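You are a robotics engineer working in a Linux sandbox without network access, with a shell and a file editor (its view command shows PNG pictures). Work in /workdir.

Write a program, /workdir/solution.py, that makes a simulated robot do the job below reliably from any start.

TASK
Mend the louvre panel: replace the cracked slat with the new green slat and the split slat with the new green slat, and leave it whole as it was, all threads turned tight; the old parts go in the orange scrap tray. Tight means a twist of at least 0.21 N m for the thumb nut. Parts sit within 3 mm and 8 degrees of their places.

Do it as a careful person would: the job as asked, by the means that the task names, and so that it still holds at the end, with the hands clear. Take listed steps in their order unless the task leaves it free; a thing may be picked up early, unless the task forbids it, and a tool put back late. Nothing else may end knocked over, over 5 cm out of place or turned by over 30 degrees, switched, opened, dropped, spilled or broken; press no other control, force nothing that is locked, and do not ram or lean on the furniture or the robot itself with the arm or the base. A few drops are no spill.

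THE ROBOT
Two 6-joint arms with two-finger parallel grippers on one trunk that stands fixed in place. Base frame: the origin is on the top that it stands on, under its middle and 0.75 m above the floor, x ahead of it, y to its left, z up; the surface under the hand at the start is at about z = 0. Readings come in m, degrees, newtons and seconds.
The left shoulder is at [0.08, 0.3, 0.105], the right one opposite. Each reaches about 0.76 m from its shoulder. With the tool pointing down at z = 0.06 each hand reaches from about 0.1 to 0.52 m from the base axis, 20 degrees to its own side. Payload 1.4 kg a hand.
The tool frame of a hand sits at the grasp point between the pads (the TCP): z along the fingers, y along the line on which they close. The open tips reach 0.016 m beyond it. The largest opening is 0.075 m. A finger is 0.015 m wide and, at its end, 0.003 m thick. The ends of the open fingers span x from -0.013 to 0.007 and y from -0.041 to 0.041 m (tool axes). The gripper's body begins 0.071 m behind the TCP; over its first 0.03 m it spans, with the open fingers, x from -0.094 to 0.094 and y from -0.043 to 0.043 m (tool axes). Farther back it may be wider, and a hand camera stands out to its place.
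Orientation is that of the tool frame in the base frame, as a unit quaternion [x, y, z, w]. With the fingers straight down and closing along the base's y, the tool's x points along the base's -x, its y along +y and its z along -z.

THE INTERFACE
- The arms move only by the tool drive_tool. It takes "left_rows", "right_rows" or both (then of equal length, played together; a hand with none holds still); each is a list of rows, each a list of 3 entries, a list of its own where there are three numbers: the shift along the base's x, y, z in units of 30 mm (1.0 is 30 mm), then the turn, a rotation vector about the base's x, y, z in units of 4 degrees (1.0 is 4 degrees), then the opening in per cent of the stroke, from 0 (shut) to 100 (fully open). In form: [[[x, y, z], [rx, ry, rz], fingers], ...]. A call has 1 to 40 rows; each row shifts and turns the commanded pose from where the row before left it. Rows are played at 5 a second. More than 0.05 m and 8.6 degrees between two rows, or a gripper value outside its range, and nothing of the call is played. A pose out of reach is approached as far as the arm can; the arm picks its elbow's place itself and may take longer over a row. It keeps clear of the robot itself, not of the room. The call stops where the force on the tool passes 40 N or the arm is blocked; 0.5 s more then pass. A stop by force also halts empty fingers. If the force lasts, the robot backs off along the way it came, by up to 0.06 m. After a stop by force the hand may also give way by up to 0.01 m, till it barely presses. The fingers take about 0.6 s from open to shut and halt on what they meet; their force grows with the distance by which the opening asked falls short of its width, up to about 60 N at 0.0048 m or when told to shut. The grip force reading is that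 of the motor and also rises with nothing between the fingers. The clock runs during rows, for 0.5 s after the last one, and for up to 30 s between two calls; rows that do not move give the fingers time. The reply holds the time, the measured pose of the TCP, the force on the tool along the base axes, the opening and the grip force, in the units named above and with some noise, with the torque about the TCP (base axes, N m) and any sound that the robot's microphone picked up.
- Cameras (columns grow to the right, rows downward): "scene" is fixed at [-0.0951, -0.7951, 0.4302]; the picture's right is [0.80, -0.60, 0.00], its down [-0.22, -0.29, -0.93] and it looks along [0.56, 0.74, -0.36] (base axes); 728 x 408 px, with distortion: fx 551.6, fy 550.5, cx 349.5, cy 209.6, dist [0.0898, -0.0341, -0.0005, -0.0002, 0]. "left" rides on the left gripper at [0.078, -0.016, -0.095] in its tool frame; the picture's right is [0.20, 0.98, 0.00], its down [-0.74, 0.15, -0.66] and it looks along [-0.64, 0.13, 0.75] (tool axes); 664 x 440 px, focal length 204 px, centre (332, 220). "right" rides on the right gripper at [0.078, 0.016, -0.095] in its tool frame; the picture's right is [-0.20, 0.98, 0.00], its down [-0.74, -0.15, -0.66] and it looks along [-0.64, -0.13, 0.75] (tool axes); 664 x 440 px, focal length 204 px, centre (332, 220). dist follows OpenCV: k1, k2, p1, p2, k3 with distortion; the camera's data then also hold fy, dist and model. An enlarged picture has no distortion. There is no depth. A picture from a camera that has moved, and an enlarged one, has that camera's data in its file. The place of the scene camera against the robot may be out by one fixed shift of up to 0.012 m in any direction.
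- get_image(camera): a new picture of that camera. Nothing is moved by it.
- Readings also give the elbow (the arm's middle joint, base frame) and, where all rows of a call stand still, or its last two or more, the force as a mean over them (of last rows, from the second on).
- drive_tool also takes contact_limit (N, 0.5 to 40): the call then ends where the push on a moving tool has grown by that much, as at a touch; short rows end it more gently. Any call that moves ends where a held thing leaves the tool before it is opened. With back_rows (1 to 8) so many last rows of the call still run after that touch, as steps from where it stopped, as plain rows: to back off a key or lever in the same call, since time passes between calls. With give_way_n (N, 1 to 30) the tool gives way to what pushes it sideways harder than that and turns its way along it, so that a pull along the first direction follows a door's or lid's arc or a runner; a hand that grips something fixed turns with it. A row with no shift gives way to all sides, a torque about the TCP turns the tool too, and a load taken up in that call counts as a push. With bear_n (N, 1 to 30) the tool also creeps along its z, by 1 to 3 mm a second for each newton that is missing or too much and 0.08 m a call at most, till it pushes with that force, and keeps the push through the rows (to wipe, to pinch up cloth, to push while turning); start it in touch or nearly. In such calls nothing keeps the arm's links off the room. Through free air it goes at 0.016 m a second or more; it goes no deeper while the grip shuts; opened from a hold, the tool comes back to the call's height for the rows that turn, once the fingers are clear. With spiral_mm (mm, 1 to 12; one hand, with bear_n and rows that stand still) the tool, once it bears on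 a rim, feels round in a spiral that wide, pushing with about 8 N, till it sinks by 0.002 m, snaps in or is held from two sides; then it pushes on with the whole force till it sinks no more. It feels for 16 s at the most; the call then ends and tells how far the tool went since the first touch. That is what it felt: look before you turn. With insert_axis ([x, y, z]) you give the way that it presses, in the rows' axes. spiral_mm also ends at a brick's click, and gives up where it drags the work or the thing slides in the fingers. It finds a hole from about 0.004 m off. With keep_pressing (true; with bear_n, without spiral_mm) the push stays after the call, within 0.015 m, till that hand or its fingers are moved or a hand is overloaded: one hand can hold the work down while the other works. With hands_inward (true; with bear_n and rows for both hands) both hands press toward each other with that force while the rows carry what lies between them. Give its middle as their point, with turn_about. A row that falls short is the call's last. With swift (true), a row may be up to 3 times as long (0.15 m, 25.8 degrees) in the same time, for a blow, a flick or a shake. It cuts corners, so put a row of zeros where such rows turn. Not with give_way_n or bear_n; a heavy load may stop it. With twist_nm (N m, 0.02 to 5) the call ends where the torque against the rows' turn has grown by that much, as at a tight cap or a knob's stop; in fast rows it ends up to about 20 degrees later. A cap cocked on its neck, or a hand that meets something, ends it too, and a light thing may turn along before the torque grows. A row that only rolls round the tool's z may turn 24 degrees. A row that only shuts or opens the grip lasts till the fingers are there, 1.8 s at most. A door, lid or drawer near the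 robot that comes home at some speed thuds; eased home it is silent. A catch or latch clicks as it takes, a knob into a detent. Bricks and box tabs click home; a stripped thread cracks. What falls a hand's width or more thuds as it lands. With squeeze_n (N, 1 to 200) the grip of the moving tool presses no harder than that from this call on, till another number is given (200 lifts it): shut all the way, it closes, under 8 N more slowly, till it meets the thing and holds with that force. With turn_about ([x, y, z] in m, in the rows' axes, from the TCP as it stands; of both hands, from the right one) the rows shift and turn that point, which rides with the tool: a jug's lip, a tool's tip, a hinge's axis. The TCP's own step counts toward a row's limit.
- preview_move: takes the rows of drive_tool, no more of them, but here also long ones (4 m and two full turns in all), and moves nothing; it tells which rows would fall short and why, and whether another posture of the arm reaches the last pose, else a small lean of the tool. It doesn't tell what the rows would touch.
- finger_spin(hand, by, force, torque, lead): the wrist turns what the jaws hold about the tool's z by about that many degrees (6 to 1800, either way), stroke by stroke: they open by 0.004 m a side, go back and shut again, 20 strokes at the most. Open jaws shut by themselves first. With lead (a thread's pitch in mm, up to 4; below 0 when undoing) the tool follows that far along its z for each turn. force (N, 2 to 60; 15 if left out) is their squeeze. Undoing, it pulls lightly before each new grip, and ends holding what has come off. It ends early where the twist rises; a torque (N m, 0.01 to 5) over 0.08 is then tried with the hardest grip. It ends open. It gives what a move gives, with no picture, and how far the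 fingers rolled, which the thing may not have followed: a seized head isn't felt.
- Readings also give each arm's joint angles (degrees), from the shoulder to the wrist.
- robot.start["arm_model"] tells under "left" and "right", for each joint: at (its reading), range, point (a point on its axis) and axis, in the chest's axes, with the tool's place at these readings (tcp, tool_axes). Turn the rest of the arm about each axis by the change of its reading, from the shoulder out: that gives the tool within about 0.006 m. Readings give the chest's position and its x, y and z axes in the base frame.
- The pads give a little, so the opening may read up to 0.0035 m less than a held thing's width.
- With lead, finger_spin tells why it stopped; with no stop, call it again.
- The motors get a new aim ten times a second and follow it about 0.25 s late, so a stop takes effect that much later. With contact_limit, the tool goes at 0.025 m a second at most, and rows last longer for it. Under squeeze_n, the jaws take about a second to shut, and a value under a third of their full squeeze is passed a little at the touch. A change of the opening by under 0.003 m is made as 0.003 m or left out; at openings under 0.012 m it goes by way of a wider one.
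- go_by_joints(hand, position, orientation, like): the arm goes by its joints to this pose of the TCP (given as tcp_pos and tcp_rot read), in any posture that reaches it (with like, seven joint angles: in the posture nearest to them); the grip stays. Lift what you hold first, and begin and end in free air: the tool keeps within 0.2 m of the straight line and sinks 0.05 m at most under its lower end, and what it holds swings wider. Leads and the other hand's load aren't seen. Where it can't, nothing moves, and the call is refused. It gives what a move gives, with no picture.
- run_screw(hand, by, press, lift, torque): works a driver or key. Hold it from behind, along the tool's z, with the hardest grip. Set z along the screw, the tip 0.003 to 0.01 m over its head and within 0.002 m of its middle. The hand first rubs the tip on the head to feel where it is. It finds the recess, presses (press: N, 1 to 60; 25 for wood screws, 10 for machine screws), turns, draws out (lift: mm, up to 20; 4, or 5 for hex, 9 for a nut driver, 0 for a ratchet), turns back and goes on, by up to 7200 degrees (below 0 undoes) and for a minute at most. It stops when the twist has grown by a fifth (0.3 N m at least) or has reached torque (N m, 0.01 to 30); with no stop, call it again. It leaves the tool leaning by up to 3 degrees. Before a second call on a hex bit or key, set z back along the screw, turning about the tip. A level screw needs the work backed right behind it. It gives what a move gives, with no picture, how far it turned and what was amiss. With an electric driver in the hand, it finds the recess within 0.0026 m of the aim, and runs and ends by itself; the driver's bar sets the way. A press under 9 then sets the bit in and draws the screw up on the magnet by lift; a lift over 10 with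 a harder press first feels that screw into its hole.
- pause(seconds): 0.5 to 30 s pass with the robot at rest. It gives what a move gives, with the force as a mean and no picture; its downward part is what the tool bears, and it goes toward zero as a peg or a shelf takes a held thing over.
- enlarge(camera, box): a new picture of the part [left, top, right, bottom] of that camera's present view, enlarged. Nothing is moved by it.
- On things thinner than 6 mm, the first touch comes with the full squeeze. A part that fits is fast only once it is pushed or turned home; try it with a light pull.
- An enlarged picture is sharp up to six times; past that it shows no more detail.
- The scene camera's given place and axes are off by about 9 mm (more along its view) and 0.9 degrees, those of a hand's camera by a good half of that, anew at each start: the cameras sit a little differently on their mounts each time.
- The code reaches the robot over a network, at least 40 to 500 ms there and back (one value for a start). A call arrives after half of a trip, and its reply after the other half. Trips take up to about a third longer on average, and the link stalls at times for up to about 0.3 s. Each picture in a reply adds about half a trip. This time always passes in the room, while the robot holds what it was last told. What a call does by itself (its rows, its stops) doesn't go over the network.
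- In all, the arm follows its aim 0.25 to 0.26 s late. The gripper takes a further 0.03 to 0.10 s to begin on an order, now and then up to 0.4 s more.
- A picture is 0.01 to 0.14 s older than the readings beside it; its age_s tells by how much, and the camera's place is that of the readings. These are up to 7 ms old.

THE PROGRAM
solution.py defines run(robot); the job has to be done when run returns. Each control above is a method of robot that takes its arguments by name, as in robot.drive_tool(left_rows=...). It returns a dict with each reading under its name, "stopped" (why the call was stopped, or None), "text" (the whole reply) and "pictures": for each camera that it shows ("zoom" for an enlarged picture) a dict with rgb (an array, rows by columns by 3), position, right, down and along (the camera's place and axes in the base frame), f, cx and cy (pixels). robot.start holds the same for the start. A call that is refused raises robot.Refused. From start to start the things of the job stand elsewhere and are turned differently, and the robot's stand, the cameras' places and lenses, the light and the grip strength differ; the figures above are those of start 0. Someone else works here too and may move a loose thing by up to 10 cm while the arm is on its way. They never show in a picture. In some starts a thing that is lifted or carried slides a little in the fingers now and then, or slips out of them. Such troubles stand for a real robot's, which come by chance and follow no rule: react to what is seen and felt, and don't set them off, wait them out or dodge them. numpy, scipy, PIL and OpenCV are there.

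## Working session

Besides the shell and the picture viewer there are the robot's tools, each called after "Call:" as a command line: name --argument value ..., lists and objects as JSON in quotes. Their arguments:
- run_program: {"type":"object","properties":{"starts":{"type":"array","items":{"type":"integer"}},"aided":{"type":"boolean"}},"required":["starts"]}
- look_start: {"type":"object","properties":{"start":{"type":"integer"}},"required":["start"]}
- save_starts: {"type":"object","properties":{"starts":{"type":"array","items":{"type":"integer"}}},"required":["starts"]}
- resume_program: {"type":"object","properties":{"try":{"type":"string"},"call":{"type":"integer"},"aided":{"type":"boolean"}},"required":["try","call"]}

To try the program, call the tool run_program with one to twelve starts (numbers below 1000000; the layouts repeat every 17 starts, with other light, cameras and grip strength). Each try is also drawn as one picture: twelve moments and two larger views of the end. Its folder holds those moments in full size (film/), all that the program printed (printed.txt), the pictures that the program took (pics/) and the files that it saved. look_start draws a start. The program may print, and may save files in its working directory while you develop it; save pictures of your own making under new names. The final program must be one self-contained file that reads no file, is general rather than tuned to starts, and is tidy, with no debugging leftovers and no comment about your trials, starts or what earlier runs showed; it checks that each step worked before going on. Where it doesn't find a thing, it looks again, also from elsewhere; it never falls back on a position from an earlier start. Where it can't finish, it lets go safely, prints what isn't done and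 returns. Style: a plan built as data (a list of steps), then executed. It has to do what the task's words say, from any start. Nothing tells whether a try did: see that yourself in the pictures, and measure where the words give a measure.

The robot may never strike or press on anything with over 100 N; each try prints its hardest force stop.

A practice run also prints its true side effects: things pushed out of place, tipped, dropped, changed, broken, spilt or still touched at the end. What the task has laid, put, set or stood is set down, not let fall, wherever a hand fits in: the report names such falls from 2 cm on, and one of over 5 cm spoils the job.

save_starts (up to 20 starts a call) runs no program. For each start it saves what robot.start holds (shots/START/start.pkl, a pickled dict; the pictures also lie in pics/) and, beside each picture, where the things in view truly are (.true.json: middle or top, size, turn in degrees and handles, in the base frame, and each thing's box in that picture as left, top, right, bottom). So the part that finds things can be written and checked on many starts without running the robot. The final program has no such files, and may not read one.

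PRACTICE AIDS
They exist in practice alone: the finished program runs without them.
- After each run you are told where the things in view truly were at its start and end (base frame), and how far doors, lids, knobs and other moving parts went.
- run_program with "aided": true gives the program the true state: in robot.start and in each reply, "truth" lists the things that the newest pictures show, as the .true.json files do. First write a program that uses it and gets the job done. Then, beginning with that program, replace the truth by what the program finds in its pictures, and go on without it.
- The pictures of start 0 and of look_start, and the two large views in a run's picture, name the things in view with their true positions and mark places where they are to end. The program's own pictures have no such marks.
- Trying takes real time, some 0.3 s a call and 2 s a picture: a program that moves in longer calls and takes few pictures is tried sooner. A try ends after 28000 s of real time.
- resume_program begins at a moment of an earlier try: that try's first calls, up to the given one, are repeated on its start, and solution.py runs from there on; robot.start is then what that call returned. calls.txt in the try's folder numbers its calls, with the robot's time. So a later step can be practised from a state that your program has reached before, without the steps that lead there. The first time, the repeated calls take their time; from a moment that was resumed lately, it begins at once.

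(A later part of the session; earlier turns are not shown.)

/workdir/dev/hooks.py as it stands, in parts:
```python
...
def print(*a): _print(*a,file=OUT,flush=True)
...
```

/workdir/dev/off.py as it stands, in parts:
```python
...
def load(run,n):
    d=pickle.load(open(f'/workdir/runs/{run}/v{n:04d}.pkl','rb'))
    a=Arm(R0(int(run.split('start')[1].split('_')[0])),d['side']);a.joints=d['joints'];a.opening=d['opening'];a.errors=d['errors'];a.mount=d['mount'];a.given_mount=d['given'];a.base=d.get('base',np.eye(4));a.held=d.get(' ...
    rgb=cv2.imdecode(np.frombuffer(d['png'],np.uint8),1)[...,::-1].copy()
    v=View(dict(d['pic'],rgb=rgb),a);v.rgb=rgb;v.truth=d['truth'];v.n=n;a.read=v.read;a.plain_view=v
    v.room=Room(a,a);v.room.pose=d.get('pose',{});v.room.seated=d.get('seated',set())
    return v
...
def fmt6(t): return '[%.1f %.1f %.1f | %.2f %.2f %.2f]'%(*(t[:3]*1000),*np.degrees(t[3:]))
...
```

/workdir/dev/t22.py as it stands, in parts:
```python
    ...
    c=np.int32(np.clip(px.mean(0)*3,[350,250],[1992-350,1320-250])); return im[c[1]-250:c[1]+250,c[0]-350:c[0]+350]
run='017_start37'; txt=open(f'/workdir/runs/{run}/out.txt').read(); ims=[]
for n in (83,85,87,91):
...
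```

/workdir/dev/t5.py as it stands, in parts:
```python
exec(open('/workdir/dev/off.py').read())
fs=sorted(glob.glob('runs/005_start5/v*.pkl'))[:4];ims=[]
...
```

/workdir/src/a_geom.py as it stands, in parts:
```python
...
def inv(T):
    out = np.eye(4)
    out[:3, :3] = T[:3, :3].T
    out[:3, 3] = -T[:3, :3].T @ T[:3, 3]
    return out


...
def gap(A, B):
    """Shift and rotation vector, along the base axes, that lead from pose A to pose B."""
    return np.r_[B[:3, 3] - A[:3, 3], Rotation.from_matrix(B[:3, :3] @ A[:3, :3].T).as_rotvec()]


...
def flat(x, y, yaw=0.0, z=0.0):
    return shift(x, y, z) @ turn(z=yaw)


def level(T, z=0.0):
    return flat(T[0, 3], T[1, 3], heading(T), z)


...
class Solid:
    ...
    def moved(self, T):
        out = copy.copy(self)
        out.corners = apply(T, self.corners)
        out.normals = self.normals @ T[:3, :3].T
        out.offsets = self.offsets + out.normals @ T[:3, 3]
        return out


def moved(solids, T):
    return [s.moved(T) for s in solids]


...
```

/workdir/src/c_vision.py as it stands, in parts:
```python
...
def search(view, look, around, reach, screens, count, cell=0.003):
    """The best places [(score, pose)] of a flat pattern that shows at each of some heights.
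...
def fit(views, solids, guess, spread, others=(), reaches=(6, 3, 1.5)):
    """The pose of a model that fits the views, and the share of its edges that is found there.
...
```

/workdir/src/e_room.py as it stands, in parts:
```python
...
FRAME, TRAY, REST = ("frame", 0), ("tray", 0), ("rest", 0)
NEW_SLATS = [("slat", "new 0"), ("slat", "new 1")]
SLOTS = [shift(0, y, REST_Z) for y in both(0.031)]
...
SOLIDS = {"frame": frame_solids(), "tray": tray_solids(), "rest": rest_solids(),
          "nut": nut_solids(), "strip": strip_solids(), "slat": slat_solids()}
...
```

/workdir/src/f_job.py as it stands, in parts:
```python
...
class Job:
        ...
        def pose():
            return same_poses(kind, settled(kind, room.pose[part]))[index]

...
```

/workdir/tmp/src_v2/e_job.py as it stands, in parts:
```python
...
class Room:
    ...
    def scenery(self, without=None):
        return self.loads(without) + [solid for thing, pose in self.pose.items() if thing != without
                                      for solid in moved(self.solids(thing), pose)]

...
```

View /workdir/tmp/a.png

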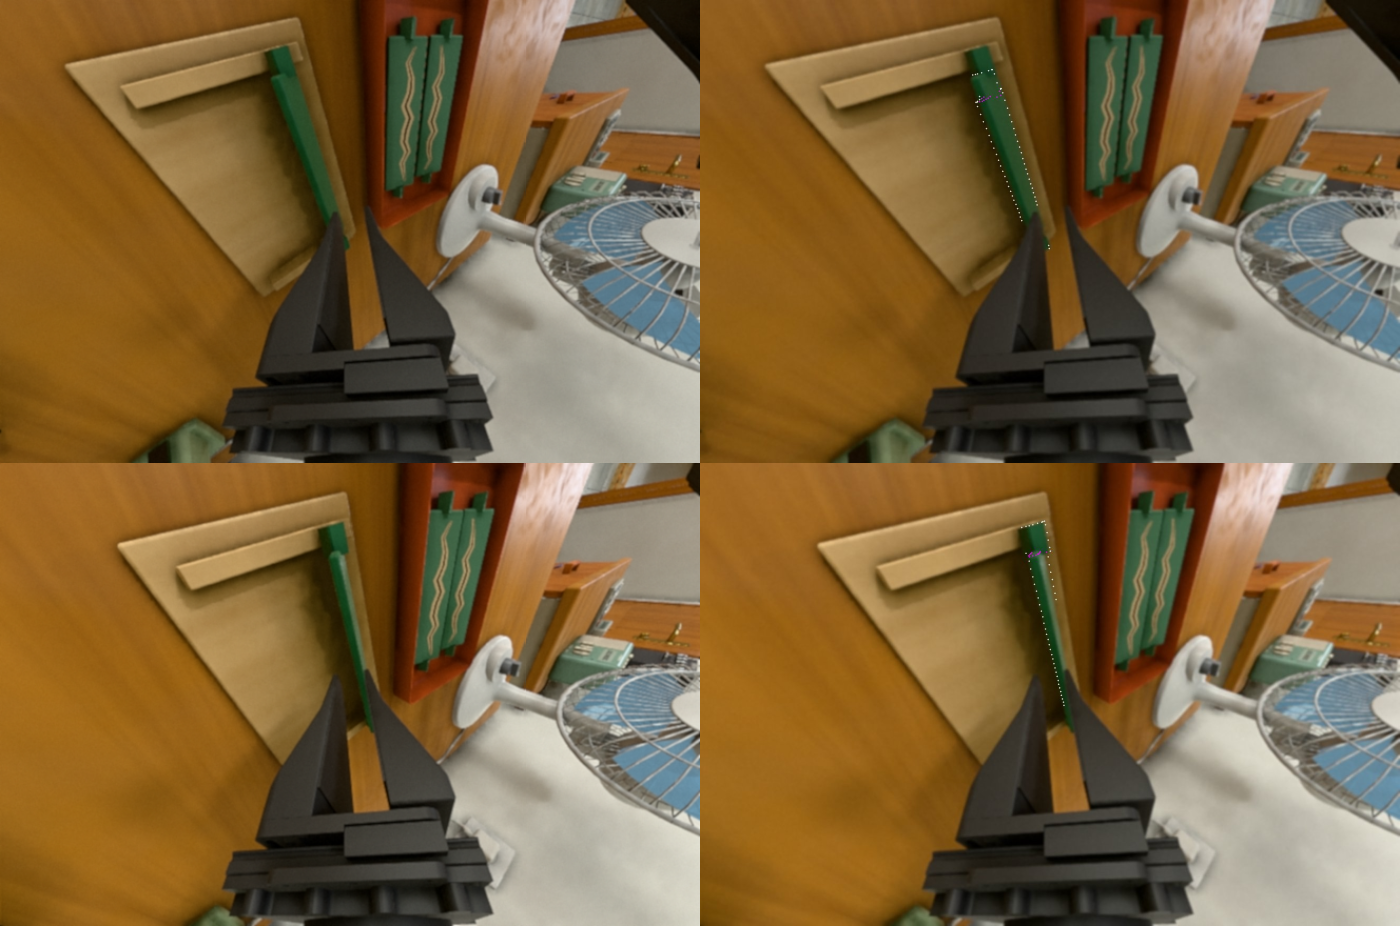

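```bash
cd /workdir && cat dev/off.py; for r in 029_start125 029_start116 029_start119; do echo == $r; grep -v "stops so far" runs/$r/out.txt | awk '/=== step 11/{p=1} /put_in/{p=0} p' | grep -v "^  grip\|choose_grip" | grep -E "fit \[[0-9]+, [0-9]+\] 3|pick_up|gripped|#[0-9]+ drive" | cut -c1-150; done
```

```text
"""offline helpers: load the sources and saved views"""
import glob,pickle,sys
src=''.join(open(f).read() for f in sorted(glob.glob('/workdir/src/*.py')))
exec(compile(src,'src','exec'))
np.set_printoptions(precision=4,suppress=True,linewidth=170)
class R0:
    def __init__(s,n): s.start=pickle.load(open(f'/workdir/shots/{n%17}/start.pkl','rb'))
def load(run,n):
    d=pickle.load(open(f'/workdir/runs/{run}/v{n:04d}.pkl','rb'))
    a=Arm(R0(int(run.split('start')[1].split('_')[0])),d['side']);a.joints=d['joints'];a.opening=d['opening'];a.errors=d['errors'];a.mount=d['mount'];a.given_mount=d['given'];a.base=d.get('base',np.eye(4));a.held=d.get('held');a.in_hand=d.get('in_hand')
    rgb=cv2.imdecode(np.frombuffer(d['png'],np.uint8),1)[...,::-1].copy()
    v=View(dict(d['pic'],rgb=rgb),a);v.rgb=rgb;v.truth=d['truth'];v.n=n;a.read=v.read;a.plain_view=v
    v.room=Room(a,a);v.room.pose=d.get('pose',{});v.room.seated=d.get('seated',set())
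    return v
def fmt(T):
    t=to_twist(T); return '[%.1f %.1f %.1f | %.2f %.2f %.2f]'%(*(t[:3]*1000),*np.degrees(t[3:]))
def fmt6(t): return '[%.1f %.1f %.1f | %.2f %.2f %.2f]'%(*(t[:3]*1000),*np.degrees(t[3:]))
def overlay(view,solids,pose,others=(),sc=2,im=None):
    if im is None: im=cv2.resize(view.rgb,None,fx=sc,fy=sc,interpolation=cv2.INTER_CUBIC)
    _,px,_,g=model_edges(view,solids,others,pose)
    for (u,v),s in zip(px*sc,g): cv2.circle(im,(int(u),int(v)),1 if sc>1 else 0,(255,255,255) if s else (255,0,255),-1)
    return im
def save(f,im): cv2.imwrite(f,np.ascontiguousarray(im[...,::-1]))
def grid(ims,cols):
    ims=list(ims)
    while len(ims)%cols: ims.append(ims[0]*0)
    return np.vstack([np.hstack(ims[i:i+cols]) for i in range(0,len(ims),cols)])
def whole(nuts=(-1,1),strips=(-1,1),slats=range(6)):
    S=frame_solids()
    for i in slats: S+=moved(slat_solids(),shift(0,SLAT_Y[i],SLAT_Z))
    for s in strips: S+=moved(strip_solids(),shift(s*STUD_X,0,RAIL_TOP))
    for s in nuts: S+=moved(nut_solids(),shift(s*STUD_X,0,STRIP_TOP))
    return S
def rectify(v,F,cx,cy,z,half=.022,res=.0001,ticks=True):
    s=np.arange(-half,half,res)
    Y,X=np.meshgrid(cy-s,cx-s)   # up = +X, left = +Y
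    P=apply(inv(v.camera)@F,np.dstack([X,Y,np.full_like(X,z)]))
    im=cv2.remap(v.rgb,np.float32(v.pixels(P)-.5),None,cv2.INTER_CUBIC)
    im=np.uint8(np.clip((im/255.)**.8*255,0,255))
    if ticks:
        for m in range(int((cx-half)*1000)+1,int((cx+half)*1000)+1):
            r=int(round((cx+half-m/1000)/res))
            cv2.line(im,(0,r),(12 if m%5==0 else 5,r),(255,255,255),1)
            if m%5==0:
                cv2.putText(im,str(m),(14,r+4),0,.35,(255,255,0),1)
                for n in range(int((cy-half)*1000)+1,int((cy+half)*1000)+1):
                    if n%5==0: cv2.circle(im,(int(round((cy+half-n/1000)/res)),r),1,(255,0,255),-1)
        for n in range(int((cy-half)*1000)+1,int((cy+half)*1000)+1):
            c=int(round((cy+half-n/1000)/res))
            cv2.line(im,(c,0),(c,12 if n%5==0 else 5),(255,255,255),1)
            if n%5==0: cv2.putText(im,str(n),(c-10,24),0,.35,(255,255,0),1)
    return im
== 029_start125
> pick_up right ('slat', 'new 1') #543
   fit [547, 550] 3 [339.8 222.2 25.1 | 2.86 -0.48 9.19] moved [-1.7 8.5 -3.2 | 3.20 -1.45 -0.28] 0.05
> pick_up right ('slat', 'new 1') #563
   fit [567, 570] 3 [338.5 222.5 24.0 | 2.87 -0.87 8.94] moved [1.5 7.2 -2.6 | 1.87 -1.24 -0.41] 0.29
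   #572 drive_tool right hand out of reach, approached as far as the arm can: row 23 (row 23: joint 4 at its end (1 is at the shoulder); short by 0.01
> pick_up right ('slat', 'new 1') #583
   fit [587, 590] 3 [338.8 221.9 23.6 | 3.50 -0.71 8.62] moved [0.8 6.7 -3.7 | 2.72 -0.64 -0.79] 0.40
   #593 drive_tool left hand out of reach, approached as far as the arm can: row 7 (row 7: joint 4 at its end (1 is at the shoulder); short by 0.012 m
> pick_up right ('slat', 'new 1') #604
   fit [608, 611] 3 [337.9 219.9 27.5 | 6.42 1.41 10.15] moved [0.4 5.1 0.8 | 5.80 0.38 0.84] 0.07
> pick_up right ('slat', 'new 1') #624
   fit [628, 631] 3 [338.2 220.5 24.9 | 4.41 -0.20 9.19] moved [0.5 5.4 -1.1 | 3.36 -0.91 -0.18] 0.45
   #634 drive_tool left hand out of reach, approached as far as the arm can: row 8 (row 8: joint 4 at its end (1 is at the shoulder); short by 0.012 m
> pick_up right ('slat', 'new 1') #645
   fit [649, 653] 3 [337.5 221.9 23.4 | 2.61 -0.39 9.02] moved [0.0 6.9 -2.9 | 1.59 -0.79 -0.38] 0.59
   fit [649, 656] 3 [337.9 222.5 22.5 | 2.47 -0.13 9.08] moved [0.5 0.5 -0.9 | -0.12 0.27 0.06] 0.48
DEV gripped [1.4 1.0 -0.2 | 0.05 0.10 0.16] 0.0052
== 029_start116
> pick_up right ('slat', 'new 1') #528
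   fit [533, 536] 3 [327.7 218.3 29.4 | 1.57 1.25 11.53] moved [-2.0 4.2 1.4 | 1.39 -0.38 0.46] 0.16
> pick_up right ('slat', 'new 1') #549
   fit [553, 556] 3 [323.0 216.0 32.1 | 1.12 0.80 11.41] moved [-0.1 2.7 3.0 | 1.16 0.84 0.29] 0.75
   fit [553, 559] 3 [322.6 214.8 35.3 | 0.43 0.52 11.50] moved [-0.7 -1.1 3.2 | -0.72 -0.20 0.09] 1.00
DEV gripped [0.8 1.3 0.1 | 0.13 0.10 -0.03] 0.005
== 029_start119
> pick_up right ('slat', 'new 1') #508
   fit [513, 516] 3 [332.4 216.3 33.9 | 1.47 0.88 -13.67] moved [-0.7 3.4 4.1 | 1.39 0.75 0.46] 0.36
   #519 drive_tool left hand out of reach, approached as far as the arm can: row 6 (row 6: joint 4 at its end (1 is at the shoulder); short by 0.012 m
> pick_up right ('slat', 'new 1') #530
   fit [534, 537] 3 [332.6 217.2 32.1 | 1.71 1.35 -13.40] moved [0.6 3.1 4.7 | 0.62 0.89 0.54] 0.35
   fit [534, 540] 3 [334.3 216.2 33.4 | 1.85 0.69 -13.52] moved [-0.6 0.2 -0.4 | 0.11 -0.14 0.03] 0.64
DEV gripped [-0.4 -1.7 0.4 | 0.63 0.02 0.06] 0.005
```

```bash
cd /workdir && cat > tmp/far.py <<'E'
exec(open('/workdir/dev/off.py').read())
import re
for run in sorted(glob.glob('/workdir/runs/029_*')):
    run=run.split('/')[-1]; txt=open(f'/workdir/runs/{run}/out.txt').read()
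    t=txt[txt.index('=== step 11'):txt.index('=== step 12')]
    m=re.search(r"pick_up right.*?fit \[(\d+), (\d+)\] 3 .*?(\S+)\n",t,re.S)
    hand='pick_up left' in t[:m.start()]
    print(run[4:],'handover' if hand else 'direct','tries',t.count('pick_up right'),'share',m.group(3))
    if hand: continue
    for n in map(int,m.groups()[:2]):
        v=load(run,n); r=[x for x in v.truth if 'rest' in x['name'] and 'centre' in x]
        R=v.room.pose[REST]; R=level(R)
        if r: R=flat(*r[0]['centre'][:2],r[0]['yaw']+90)
        S=SOLIDS['rest']+moved(SOLIDS['slat'],SLOTS[1])
        p,s=fit([v],S,R,(10,10,10,3,3,3),(),(10,6,3,1.5))
        true_tool=R@inv(p)@v.tool
        print('  ',n,np.degrees(v.joints).round(0),'true-est',fmt6(gap(v.tool,true_tool)),'%.2f'%s,bool(r))
E
python3 tmp/far.py
```

```text
start108 direct tries 12 share 0.15
   578 [48. 62. 24. 73. 59. 47.] true-est [-3.0 7.7 3.0 | -2.89 -0.03 0.47] 0.00 True
   580 [46. 53. 48. 59. 57. 45.] true-est [-0.2 -2.4 -4.2 | -1.34 0.12 0.54] 0.82 True
start111 direct tries 1 share 0.56
   534 [54. 45. 55. 50. 67. 54.] true-est [5.7 -1.8 -7.7 | -1.33 -0.05 -0.35] 0.47 True
   537 [52. 41. 70. 40. 66. 53.] true-est [4.0 -0.9 -7.2 | -1.70 -0.17 -0.16] 0.82 True
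start114 direct tries 1 share 0.67
   527 [53. 41. 64. 45. 70. 69.] true-est [0.9 -2.3 -6.8 | -0.90 0.33 -0.42] 1.00 True
   530 [52. 37. 78. 34. 69. 68.] true-est [-2.1 -1.8 -6.3 | -1.23 -0.02 -0.25] 1.00 True
start115 direct tries 1 share 0.61
   525 [61. 34. 73. 36. 78. 73.] true-est [4.4 -3.0 -7.0 | -1.68 0.10 0.28] 0.59 True
   528 [60. 31. 87. 25. 76. 72.] true-est [2.9 -2.5 -6.8 | -2.00 0.09 0.47] 0.85 True
start116 direct tries 2 share 0.16
   533 [50. 51. 43. 58. 58. 50.] true-est [-2.0 -1.7 -5.6 | -1.05 -0.10 0.95] 0.57 True
   536 [48. 46. 60. 48. 57. 48.] true-est [-3.5 -1.0 -5.3 | -1.28 0.05 1.19] 1.00 True
start117 direct tries 1 share 0.47
   523 [51. 55. 36. 58. 65. 50.] true-est [3.6 -1.7 -7.4 | -1.42 -0.27 -0.98] 1.00 True
   526 [50. 48. 58. 44. 64. 50.] true-est [2.1 -0.4 -7.2 | -1.74 -0.04 -0.75] 1.00 True
start118 direct tries 1 share 0.58
   535 [50. 41. 63. 49. 66. 56.] true-est [-3.2 -4.8 -1.9 | -0.60 0.14 0.85] 0.87 True
   537 [49. 38. 76. 39. 66. 55.] true-est [6.1 -2.0 -4.2 | -0.88 0.69 1.37] 0.31 True
start119 direct tries 2 share 0.36
   513 [55. 34. 74. 34. 77. 74.] true-est [1.8 -2.8 -6.6 | -1.48 0.08 0.00] 0.42 True
   516 [54. 30. 88. 23. 77. 74.] true-est [-0.1 -1.9 -6.5 | -1.82 0.11 0.21] 1.00 True
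start120 direct tries 1 share 0.38
   545 [50. 53. 40. 61. 60. 42.] true-est [1.7 -0.8 -5.5 | -1.11 -0.18 0.21] 0.89 True
   548 [48. 48. 57. 50. 60. 40.] true-est [-0.1 -0.1 -5.6 | -1.28 0.09 0.43] 1.00 True
start121 direct tries 1 share 0.55
   541 [52. 50. 45. 56. 60. 49.] true-est [-0.7 -4.4 -6.6 | -1.48 -0.16 -0.20] 0.88 True
   544 [50. 45. 63. 44. 60. 47.] true-est [-2.7 -3.2 -6.2 | -1.82 -0.27 0.00] 1.00 True
start125 direct tries 6 share 0.05
   547 [47. 65. 18. 75. 59. 47.] true-est [1.9 -2.1 -6.0 | -1.05 0.39 0.98] 0.14 True
   550 [45. 54. 48. 59. 57. 45.] true-est [0.0 -0.0 -2.6 | -1.33 0.20 1.04] 0.83 True
start128 direct tries 1 share 0.64
   538 [53. 43. 59. 46. 66. 54.] true-est [7.7 -1.5 -7.9 | -1.15 0.20 -0.50] 0.47 True
   541 [52. 40. 72. 37. 65. 53.] true-est [5.6 -0.8 -7.3 | -1.51 -0.03 -0.35] 1.00 True
```

```bash
cd /workdir && cat > tmp/far2.py <<'E'
exec(open('/workdir/dev/off.py').read())
import re
ims=[]
for run in ['029_start108','029_start125','029_start116','029_start119']:
    txt=open(f'/workdir/runs/{run}/out.txt').read()
    t=txt[txt.index('=== step 11'):txt.index('=== step 12')]
    for m in list(re.finditer(r"pick_up right.*?fit \[(\d+), (\d+)\] 3 .*?(\S+)\n",t,re.S))[:3]:
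        a,b=[load(run,int(n)) for n in m.groups()[:2]]
        r=[x for x in b.truth if 'rest' in x['name'] and 'centre' in x]; R=flat(*r[0]['centre'][:2],r[0]['yaw']+90)
        S=SOLIDS['rest']+moved(SOLIDS['slat'],SLOTS[1])
        pb,sb=fit([b],S,R,(10,10,10,3,3,3),(),(10,6,3,1.5,1.5))
        pa,sa=fit([a],S,pb,(10,10,10,3,3,3),(),(6,3,1.5,1.5))
        print(run[4:],a.n,b.n,'b-true',fmt6(gap(R@SLOTS[1],pb@SLOTS[1])),'a-b',fmt6(gap(pb@SLOTS[1],pa@SLOTS[1])),'%.2f %.2f'%(sb,sa),'two-view from there: %.2f'%fit([a,b],SOLIDS['slat'],pb@SLOTS[1],(5,5,3,4,2,3),moved(SOLIDS['rest'],pb))[1], 'with old scenery %.2f'%fit([a,b],SOLIDS['slat'],pb@SLOTS[1],(5,5,3,4,2,3),b.room.scenery(NEW_SLATS[1]))[1])
E
python3 tmp/far2.py
```

```text
start108 578 580 b-true [0.7 3.4 5.3 | 1.35 -0.13 -0.54] a-b [0.1 3.0 2.9 | -0.21 0.27 0.03] 0.70 0.29 two-view from there: 0.06 with old scenery 0.06
start108 597 600 b-true [2.2 3.7 4.2 | 1.21 -0.04 -0.37] a-b [1.4 3.2 3.2 | -0.06 0.15 -0.02] 0.69 0.35 two-view from there: 0.22 with old scenery 0.20
start108 617 621 b-true [1.8 3.8 3.8 | 1.31 0.10 -0.31] a-b [1.5 3.0 4.2 | -0.14 -0.01 -0.20] 0.41 0.17 two-view from there: 0.11 with old scenery 0.06
start125 547 550 b-true [1.0 1.1 3.7 | 1.34 -0.19 -1.04] a-b [-2.0 2.4 3.0 | -0.21 -0.34 0.03] 0.83 0.13 two-view from there: 0.14 with old scenery 0.17
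start125 567 570 b-true [4.0 1.1 2.3 | 1.19 -0.23 -0.93] a-b [1.5 3.4 3.9 | -0.14 -0.45 -0.03] 0.82 0.19 two-view from there: 0.06 with old scenery 0.06
start125 587 590 b-true [4.4 1.2 2.2 | 1.33 -0.14 -1.00] a-b [-1.9 2.6 4.0 | -0.29 -0.58 0.05] 0.50 0.04 two-view from there: 0.09 with old scenery 0.09
start116 533 536 b-true [4.4 2.0 6.3 | 1.29 -0.06 -1.19] a-b [-2.2 1.3 -0.2 | -0.21 0.16 0.24] 1.00 1.00 two-view from there: 0.35 with old scenery 0.36
start116 553 556 b-true [4.5 2.2 6.7 | 1.32 -0.02 -1.16] a-b [-2.2 0.9 -0.6 | -0.23 -0.13 0.17] 1.00 0.85 two-view from there: 0.70 with old scenery 0.79
start119 513 516 b-true [0.3 3.3 7.8 | 1.81 -0.11 -0.21] a-b [-2.0 1.6 -0.5 | -0.28 0.02 0.21] 1.00 1.00 two-view from there: 0.59 with old scenery 0.60
start119 534 537 b-true [0.5 3.0 7.6 | 1.88 -0.09 -0.23] a-b [-2.2 1.8 -0.2 | -0.30 -0.03 0.23] 1.00 1.00 two-view from there: 0.53 with old scenery 0.54
```

```bash
cd /workdir && f(){ echo "== $1 step $2"; grep -v "stops so far" runs/029_start$1/out.txt | awk "/=== step $2 /{p=1} /=== step $(($2+1)) /{p=0} p" | grep -E "DEV (seat|in hand|confirm|gripped)|^> (pick_up|look_for|put_in)|TROUBLE" | uniq | cut -c1-150; }; f 125 14; f 128 13; f 111 13; f 120 15; f 117 15
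```

```text
== 125 step 14
> pick_up right ('strip', -1) #773
DEV gripped [-0.3 -0.2 -0.1 | -0.13 -0.09 -0.10] 0.0281
DEV in hand [-0.3 0.0 -0.1 | 0.00 -0.09 0.00] -> [0.6 -0.2 -0.1 | 0.00 -0.22 0.06] 1.00
> put_in ('strip', -1) #792
DEV in hand [0.6 -0.2 -0.1 | 0.00 -0.22 0.06] -> [1.1 -0.1 -0.8 | -0.00 0.02 0.11] 1.00
DEV seat [1.4 -0.8 23.7 | -0.64 -0.28 0.10] [0.8 0.  5.2] [0.12 0.01 0.01]
DEV seat [1.4 -0.8 23.7 | -1.11 -0.17 -0.08] [-0.6  1.   7.6] [0.17 0.03 0.01]
DEV seat [1.4 -0.6 23.6 | -0.62 -0.29 -0.06] [-0.1 -1.1  6.8] [0.1  0.04 0.01]
DEV seat [1.4 -1.0 23.6 | -0.86 -0.09 -0.40] [-0.5 -0.4  8.1] [ 0.2  -0.03  0.04]
DEV seat [0.7 -1.5 23.4 | -0.95 -0.31 -0.39] [0.6 0.6 7.9] [ 0.16 -0.01 -0.03]
DEV in hand [1.1 -0.1 -0.8 | -0.00 0.02 0.11] -> [1.4 -0.0 -1.1 | -0.00 0.10 0.12] 1.00
DEV seat [-0.3 0.0 10.4 | -0.19 -0.18 -0.27] [ 0.6 -0.3  5.6] [ 0.12 -0.01 -0.01]
DEV seat [-0.3 0.1 10.4 | -0.35 -0.03 -0.12] [0.  0.6 5.1] [ 0.12 -0.03 -0.03]
DEV seat [-0.8 -0.2 10.5 | -0.37 -0.31 0.37] [-1.3 -0.5  5.9] [ 0.08  0.02 -0.03]
DEV seat [-0.5 0.7 5.1 | 0.28 -0.14 -0.09] [0.1 0.5 3.4] [ 0.13 -0.03  0.01]
DEV seat [-0.8 0.8 4.8 | 0.05 -0.08 -0.10] [-1.6 -0.3  5.6] [ 0.11 -0.07  0.01]
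DEV in hand [1.4 -0.0 -1.1 | -0.00 0.10 0.12] -> [1.2 -0.0 2.4 | -0.00 0.45 -0.07] 1.00
DEV seat [-0.4 0.1 13.5 | -0.03 0.01 -0.06] [-0.1  0.8  1.9] [ 0.17 -0.05 -0.02]
DEV seat [0.3 1.1 1.5 | 0.05 -0.08 -0.06] [0.  1.  7.1] [ 0.08  0.04 -0.01]
DEV confirm ('strip', -1) [0.2 -0.1 0.3 | -0.05 -0.02 0.13] 0.70
== 128 step 13
> pick_up right ('strip', 1) #608
DEV gripped [0.5 -0.6 0.4 | 0.03 0.07 0.10] 0.0281
DEV in hand [0.5 0.0 0.4 | 0.00 0.07 0.00] -> [0.0 -0.1 1.4 | 0.00 0.36 0.01] 1.00
> put_in ('strip', 1) #626
DEV in hand [0.0 -0.1 1.4 | 0.00 0.36 0.01] -> [0.2 0.1 2.0 | -0.01 1.27 0.11] 1.00
DEV seat [-0.1 -1.4 22.4 | -0.52 -0.13 -0.16] [2.2 0.9 4.7] [0.04 0.09 0.01]
DEV seat [0.4 -1.4 21.8 | -0.76 -0.02 -0.01] [-0.6  0.   3.5] [0.02 0.02 0.01]
DEV seat [0.4 -1.6 21.8 | -0.75 -0.02 -0.00] [ 0.6 -0.5  6.1] [ 0.08  0.08 -0.03]
DEV seat [1.4 -1.3 21.8 | -1.08 -0.16 -0.16] [-0.1  0.   4.7] [0.07 0.05 0.01]
DEV seat [-0.2 -1.9 21.6 | -1.07 0.01 -0.32] [-0.3 -0.6  5. ] [ 0.05  0.03 -0.05]
DEV in hand [0.2 0.1 2.0 | -0.01 1.27 0.11] -> [0.3 0.1 1.9 | -0.01 1.16 0.14] 1.00
DEV seat [-0.4 -1.4 22.3 | -0.60 -0.08 0.13] [0.3 0.6 3.7] [0.06 0.07 0.02]
DEV seat [-0.7 -1.4 21.9 | -0.59 -0.08 -0.12] [-0.1 -0.4  3.8] [ 0.04  0.06 -0.02]
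DEV seat [-1.4 -1.7 21.7 | -0.41 0.07 -0.29] [0.4 0.2 4.8] [0.12 0.05 0.  ]
DEV seat [-1.3 -1.8 21.7 | -0.65 0.17 -0.12] [-0.3  0.7  5. ] [ 0.09  0.1  -0.01]
DEV seat [-0.9 -1.7 21.8 | -0.89 0.11 -0.28] [-0.5  0.3  4.5] [ 0.07  0.09 -0.05]
DEV in hand [0.3 0.1 1.9 | -0.01 1.16 0.14] -> [0.3 0.1 1.9 | -0.01 1.09 0.12] 1.00
DEV seat [-0.3 -0.1 0.5 | -0.11 0.08 0.03] [-1.1  0.9  3.5] [ 0.04  0.06 -0.01]
DEV confirm ('strip', 1) [-0.1 1.9 0.2 | -0.19 0.09 -0.11] 0.71
== 111 step 13
> pick_up right ('strip', 1) #604
DEV gripped [-0.1 -0.2 -0.9 | 0.17 -0.69 -0.19] 0.0282
DEV in hand [-0.1 0.0 -0.9 | 0.00 -0.69 0.00] -> [0.7 -0.2 -1.2 | 0.00 -0.56 -0.22] 1.00
> put_in ('strip', 1) #622
DEV in hand [0.7 -0.2 -1.2 | 0.00 -0.56 -0.22] -> [1.1 0.0 -1.8 | -0.00 -0.22 -0.15] 1.00
DEV seat [0.5 -1.6 20.6 | -0.34 0.28 0.07] [-0.4  0.   3.8] [ 0.08  0.03 -0.01]
DEV seat [-0.2 -1.8 20.7 | -0.16 0.59 0.14] [0.8 0.3 4. ] [ 0.1   0.02 -0.03]
DEV seat [-0.2 -1.7 20.5 | -0.31 0.60 0.07] [0.7 0.  4.5] [0.07 0.01 0.02]
DEV seat [-0.5 -1.6 20.6 | -0.24 0.51 -0.34] [0.5 0.4 5.1] [ 0.11  0.06 -0.01]
DEV seat [-0.4 -1.8 20.8 | -0.47 0.61 -0.17] [-1.1 -0.3  4.1] [0.08 0.   0.01]
DEV in hand [1.1 0.0 -1.8 | -0.00 -0.22 -0.15] -> [1.1 0.0 -1.8 | -0.00 -0.30 -0.07] 1.00
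DEV seat [-0.9 -0.6 -0.4 | -0.77 -0.11 -0.02] [0.1 1.8 5.9] [-0.04  0.07  0.02]
DEV confirm ('strip', 1) [-0.2 2.0 0.2 | -0.22 0.17 -0.04] 0.71
== 120 step 15
> pick_up right ('nut', 1) #720
DEV gripped [0.4 -1.7 -2.3 | 0.33 0.12 -0.01] 0.0263
DEV in hand [0.4 0.0 -2.3 | -0.00 0.12 0.00] -> [-1.5 -0.1 -1.3 | 0.03 0.52 -0.02] 0.66
> put_in ('nut', 1) #747
DEV in hand [-1.5 -0.1 -1.3 | 0.03 0.52 -0.02] -> [-1.5 -0.1 -1.4 | 0.03 0.81 -0.02] 0.59
DEV seat [-0.1 -0.8 11.8 | -0.07 -0.35 -0.09] [0.3 1.4 6.4] [ 0.02  0.05 -0.02]
DEV seat [0.1 -1.0 11.8 | 0.09 -0.36 0.15] [-0.1  0.4  4.3] [ 0.01  0.06 -0.05]
DEV seat [0.2 -1.0 11.8 | -0.22 -0.52 0.24] [ 0.4 -0.3  4.8] [0.06 0.04 0.05]
DEV in hand [-1.5 -0.1 -1.4 | 0.03 0.81 -0.02] -> [-1.3 -0.1 -1.7 | 0.04 0.85 -0.03] 0.60
DEV seat [-1.1 -0.1 13.6 | 0.06 -0.19 -0.07] [ 0.4 -0.2  4.3] [ 0.04 -0.01 -0.01]
DEV seat [-1.0 -0.5 13.5 | 0.24 -0.51 -0.23] [2.4 0.9 6.5] [-0.02  0.03  0.  ]
DEV seat [0.2 -0.7 7.1 | -0.17 -0.76 0.00] [0.1 0.1 3.7] [ 0.08 -0.03  0.05]
DEV confirm ('nut', 1) [-0.2 -0.8 1.3 | -0.38 -0.35 0.18] 0.61
== 117 step 15
> pick_up right ('nut', 1) #684
DEV gripped [-0.2 -0.4 -0.7 | -0.06 0.10 0.03] 0.0262
DEV in hand [-0.2 0.0 -0.7 | -0.00 0.10 0.00] -> [-1.1 -0.2 0.1 | 0.00 0.60 -0.01] 0.90
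> put_in ('nut', 1) #709
DEV in hand [-1.1 -0.2 0.1 | 0.00 0.60 -0.01] -> [-1.0 -0.2 -0.0 | 0.02 0.91 -0.01] 0.58
DEV seat [0.5 0.3 12.2 | -0.06 -0.11 0.09] [0.4 1.6 4.1] [ 0.09  0.02 -0.01]
DEV seat [1.0 0.3 11.9 | 0.21 -0.67 0.17] [0.4 0.8 3.4] [0.05 0.03 0.  ]
DEV seat [1.1 0.2 11.8 | -0.09 -1.01 0.33] [-0.1 -0.2  5.4] [0.05 0.07 0.02]
DEV in hand [-1.0 -0.2 -0.0 | 0.02 0.91 -0.01] -> [-0.9 -0.2 -0.2 | 0.02 1.08 -0.01] 0.59
DEV seat [-0.6 -0.2 12.0 | -0.09 -0.39 -0.03] [ 0.6 -0.2  3.2] [0.07 0.   0.01]
DEV seat [-1.3 -0.2 6.2 | -0.28 0.08 0.30] [ 0.6 -0.5  3.7] [ 0.15  0.22 -0.04]
DEV confirm ('nut', 1) [-0.7 -0.8 0.5 | -0.25 -0.11 0.43] 0.58
```

```bash
cd /workdir && python3 - <<'E'
import glob,re
for f in sorted(glob.glob('runs/029_*/out.txt')):
    txt=open(f).read()
    for k in (8,10):
        t=txt[txt.index('=== step %d '%k):txt.index('=== step %d '%(k+1))]
        t=t[t.index('pick_up left'):]
        exp=re.search(r'part \[(.*?)\]',t).group(1)
        fi=re.search(r'fit \[\d+, \d+\] 3 \[(.*?)\].* (\S+)\n',t)
        sk=re.search(r"DEV seek \[\d+, \d+\] \[\('(.*?)', '\[(.*?)\]",t[:t.index('gripped')])
        e=[float(x) for x in exp.replace('|','').split()]
        last=re.findall(r'fit \[\d+, \d+\] 3 \[(.*?)\]',t[:t.index('gripped')])[-1]; l=[float(x) for x in last.replace('|','').split()]
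        print(f[14:17],k,'tries',t.count('pick_up left'),'fit',fi.group(2),'seek',sk and sk.group(1),'final-exp',[round(a-b,1) for a,b in zip(l,e)])
E
```

```text
108 8 tries 1 fit 0.57 seek None final-exp [-6.0, 4.7, -0.8, 3.9, -1.4, -2.2]
108 10 tries 1 fit 0.62 seek None final-exp [-3.9, 4.3, -1.6, 6.8, -1.8, -1.5]
111 8 tries 1 fit 0.07 seek 0.085 0.62 final-exp [-5.7, 4.0, -1.6, -7.7, -1.4, -1.8]
111 10 tries 1 fit 0.10 seek 0.080 0.67 final-exp [-6.3, 8.6, -2.0, -15.3, -3.0, -4.0]
114 8 tries 2 fit 0.20 seek 0.082 0.48 final-exp [-5.4, 8.6, -0.9, -15.0, -0.7, -3.7]
114 10 tries 1 fit 0.03 seek 0.085 0.62 final-exp [-5.9, 10.7, -1.3, -13.8, -1.1, -3.2]
115 8 tries 2 fit 0.49 seek 0.085 0.54 final-exp [-1.1, 1.1, -0.9, 15.0, -2.7, -0.6]
115 10 tries 1 fit 0.62 seek None final-exp [0.5, 4.8, -0.5, 7.5, -1.6, -1.7]
116 8 tries 1 fit 0.53 seek 0.087 0.90 final-exp [-4.4, 5.4, -2.1, 9.6, -2.8, -3.2]
116 10 tries 2 fit 0.10 seek 0.000 0.00 final-exp [-5.3, 9.5, -1.9, -13.3, -2.3, -2.8]
117 8 tries 1 fit 0.17 seek 0.078 0.81 final-exp [-2.2, 7.9, 1.5, 17.1, -1.3, -2.2]
117 10 tries 1 fit 0.00 seek 0.086 0.67 final-exp [0.9, 12.1, -2.2, -15.0, -0.1, -1.3]
118 8 tries 1 fit 0.51 seek 0.092 0.74 final-exp [-3.7, 4.3, -2.0, 13.1, -2.2, -1.5]
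118 10 tries 1 fit 0.19 seek 0.084 0.65 final-exp [-2.6, 7.9, -1.5, -16.1, -0.1, -2.0]
119 8 tries 1 fit 0.18 seek 0.080 0.67 final-exp [-3.9, 6.7, 0.8, -16.9, -1.5, -2.5]
119 10 tries 1 fit 0.28 seek 0.080 0.64 final-exp [-3.4, 6.2, 1.0, -17.0, -1.2, -1.6]
120 8 tries 1 fit 0.14 seek 0.086 0.63 final-exp [-3.6, 7.0, -1.0, -15.0, -1.1, -1.7]
120 10 tries 2 fit 0.18 seek 0.080 0.51 final-exp [-5.2, 8.5, -0.5, -14.8, -1.0, -2.9]
121 8 tries 1 fit 0.65 seek None final-exp [-1.7, 2.9, -1.8, 7.8, -1.0, -1.3]
121 10 tries 1 fit 0.06 seek 0.082 0.60 final-exp [-2.6, 9.6, -1.0, -16.1, -0.6, -3.3]
125 8 tries 1 fit 0.05 seek 0.081 0.89 final-exp [-7.1, 3.1, -0.1, -7.6, -0.3, -1.5]
125 10 tries 1 fit 0.17 seek 0.081 0.68 final-exp [-4.4, 6.7, -0.4, -15.6, 0.1, -3.3]
128 8 tries 1 fit 0.18 seek 0.078 0.56 final-exp [-5.3, 6.0, -1.6, -14.4, -2.3, -1.8]
128 10 tries 2 fit 0.29 seek 0.084 0.47 final-exp [-3.7, 6.6, -1.4, -15.7, -2.0, -1.7]
```

```bash
cd /workdir && ls && ls runs | tail -5 && wc -l src/*.py && grep -n "beside" src/*.py
```

```text
dev
kin.py
mk.py
pics
runs
shots
solution.py
src
start0
tile.py
tmp
topview.py
029_start119
029_start120
029_start121
029_start125
029_start128
  193 src/a_geom.py
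   83 src/b_parts.py
  322 src/c_vision.py
  300 src/d_arm.py
  270 src/e_room.py
  776 src/f_job.py
   48 src/g_plan.py
 1992 total
src/c_vision.py:235:    """For each direction and pixel: how far it is to an edge beside a thing's colour that known solids do not explain."""
src/e_room.py:141:        """The tray is told by its colour, and from beside it, where a held slat does not hide it."""
src/f_job.py:231:        One view tells how far off a level nut or strip is; anything else is also seen from beside the grip.
src/f_job.py:249:            beside = max((tool @ shift(0, y, -0.062) for y in both(0.04)), key=lambda T: T[2, 3] + 0.01 * arm.reaches(T))
src/f_job.py:250:            arm.travel(beside, within=0.008)
src/f_job.py:635:            raise Failed("the hand was stopped beside a nut")
```

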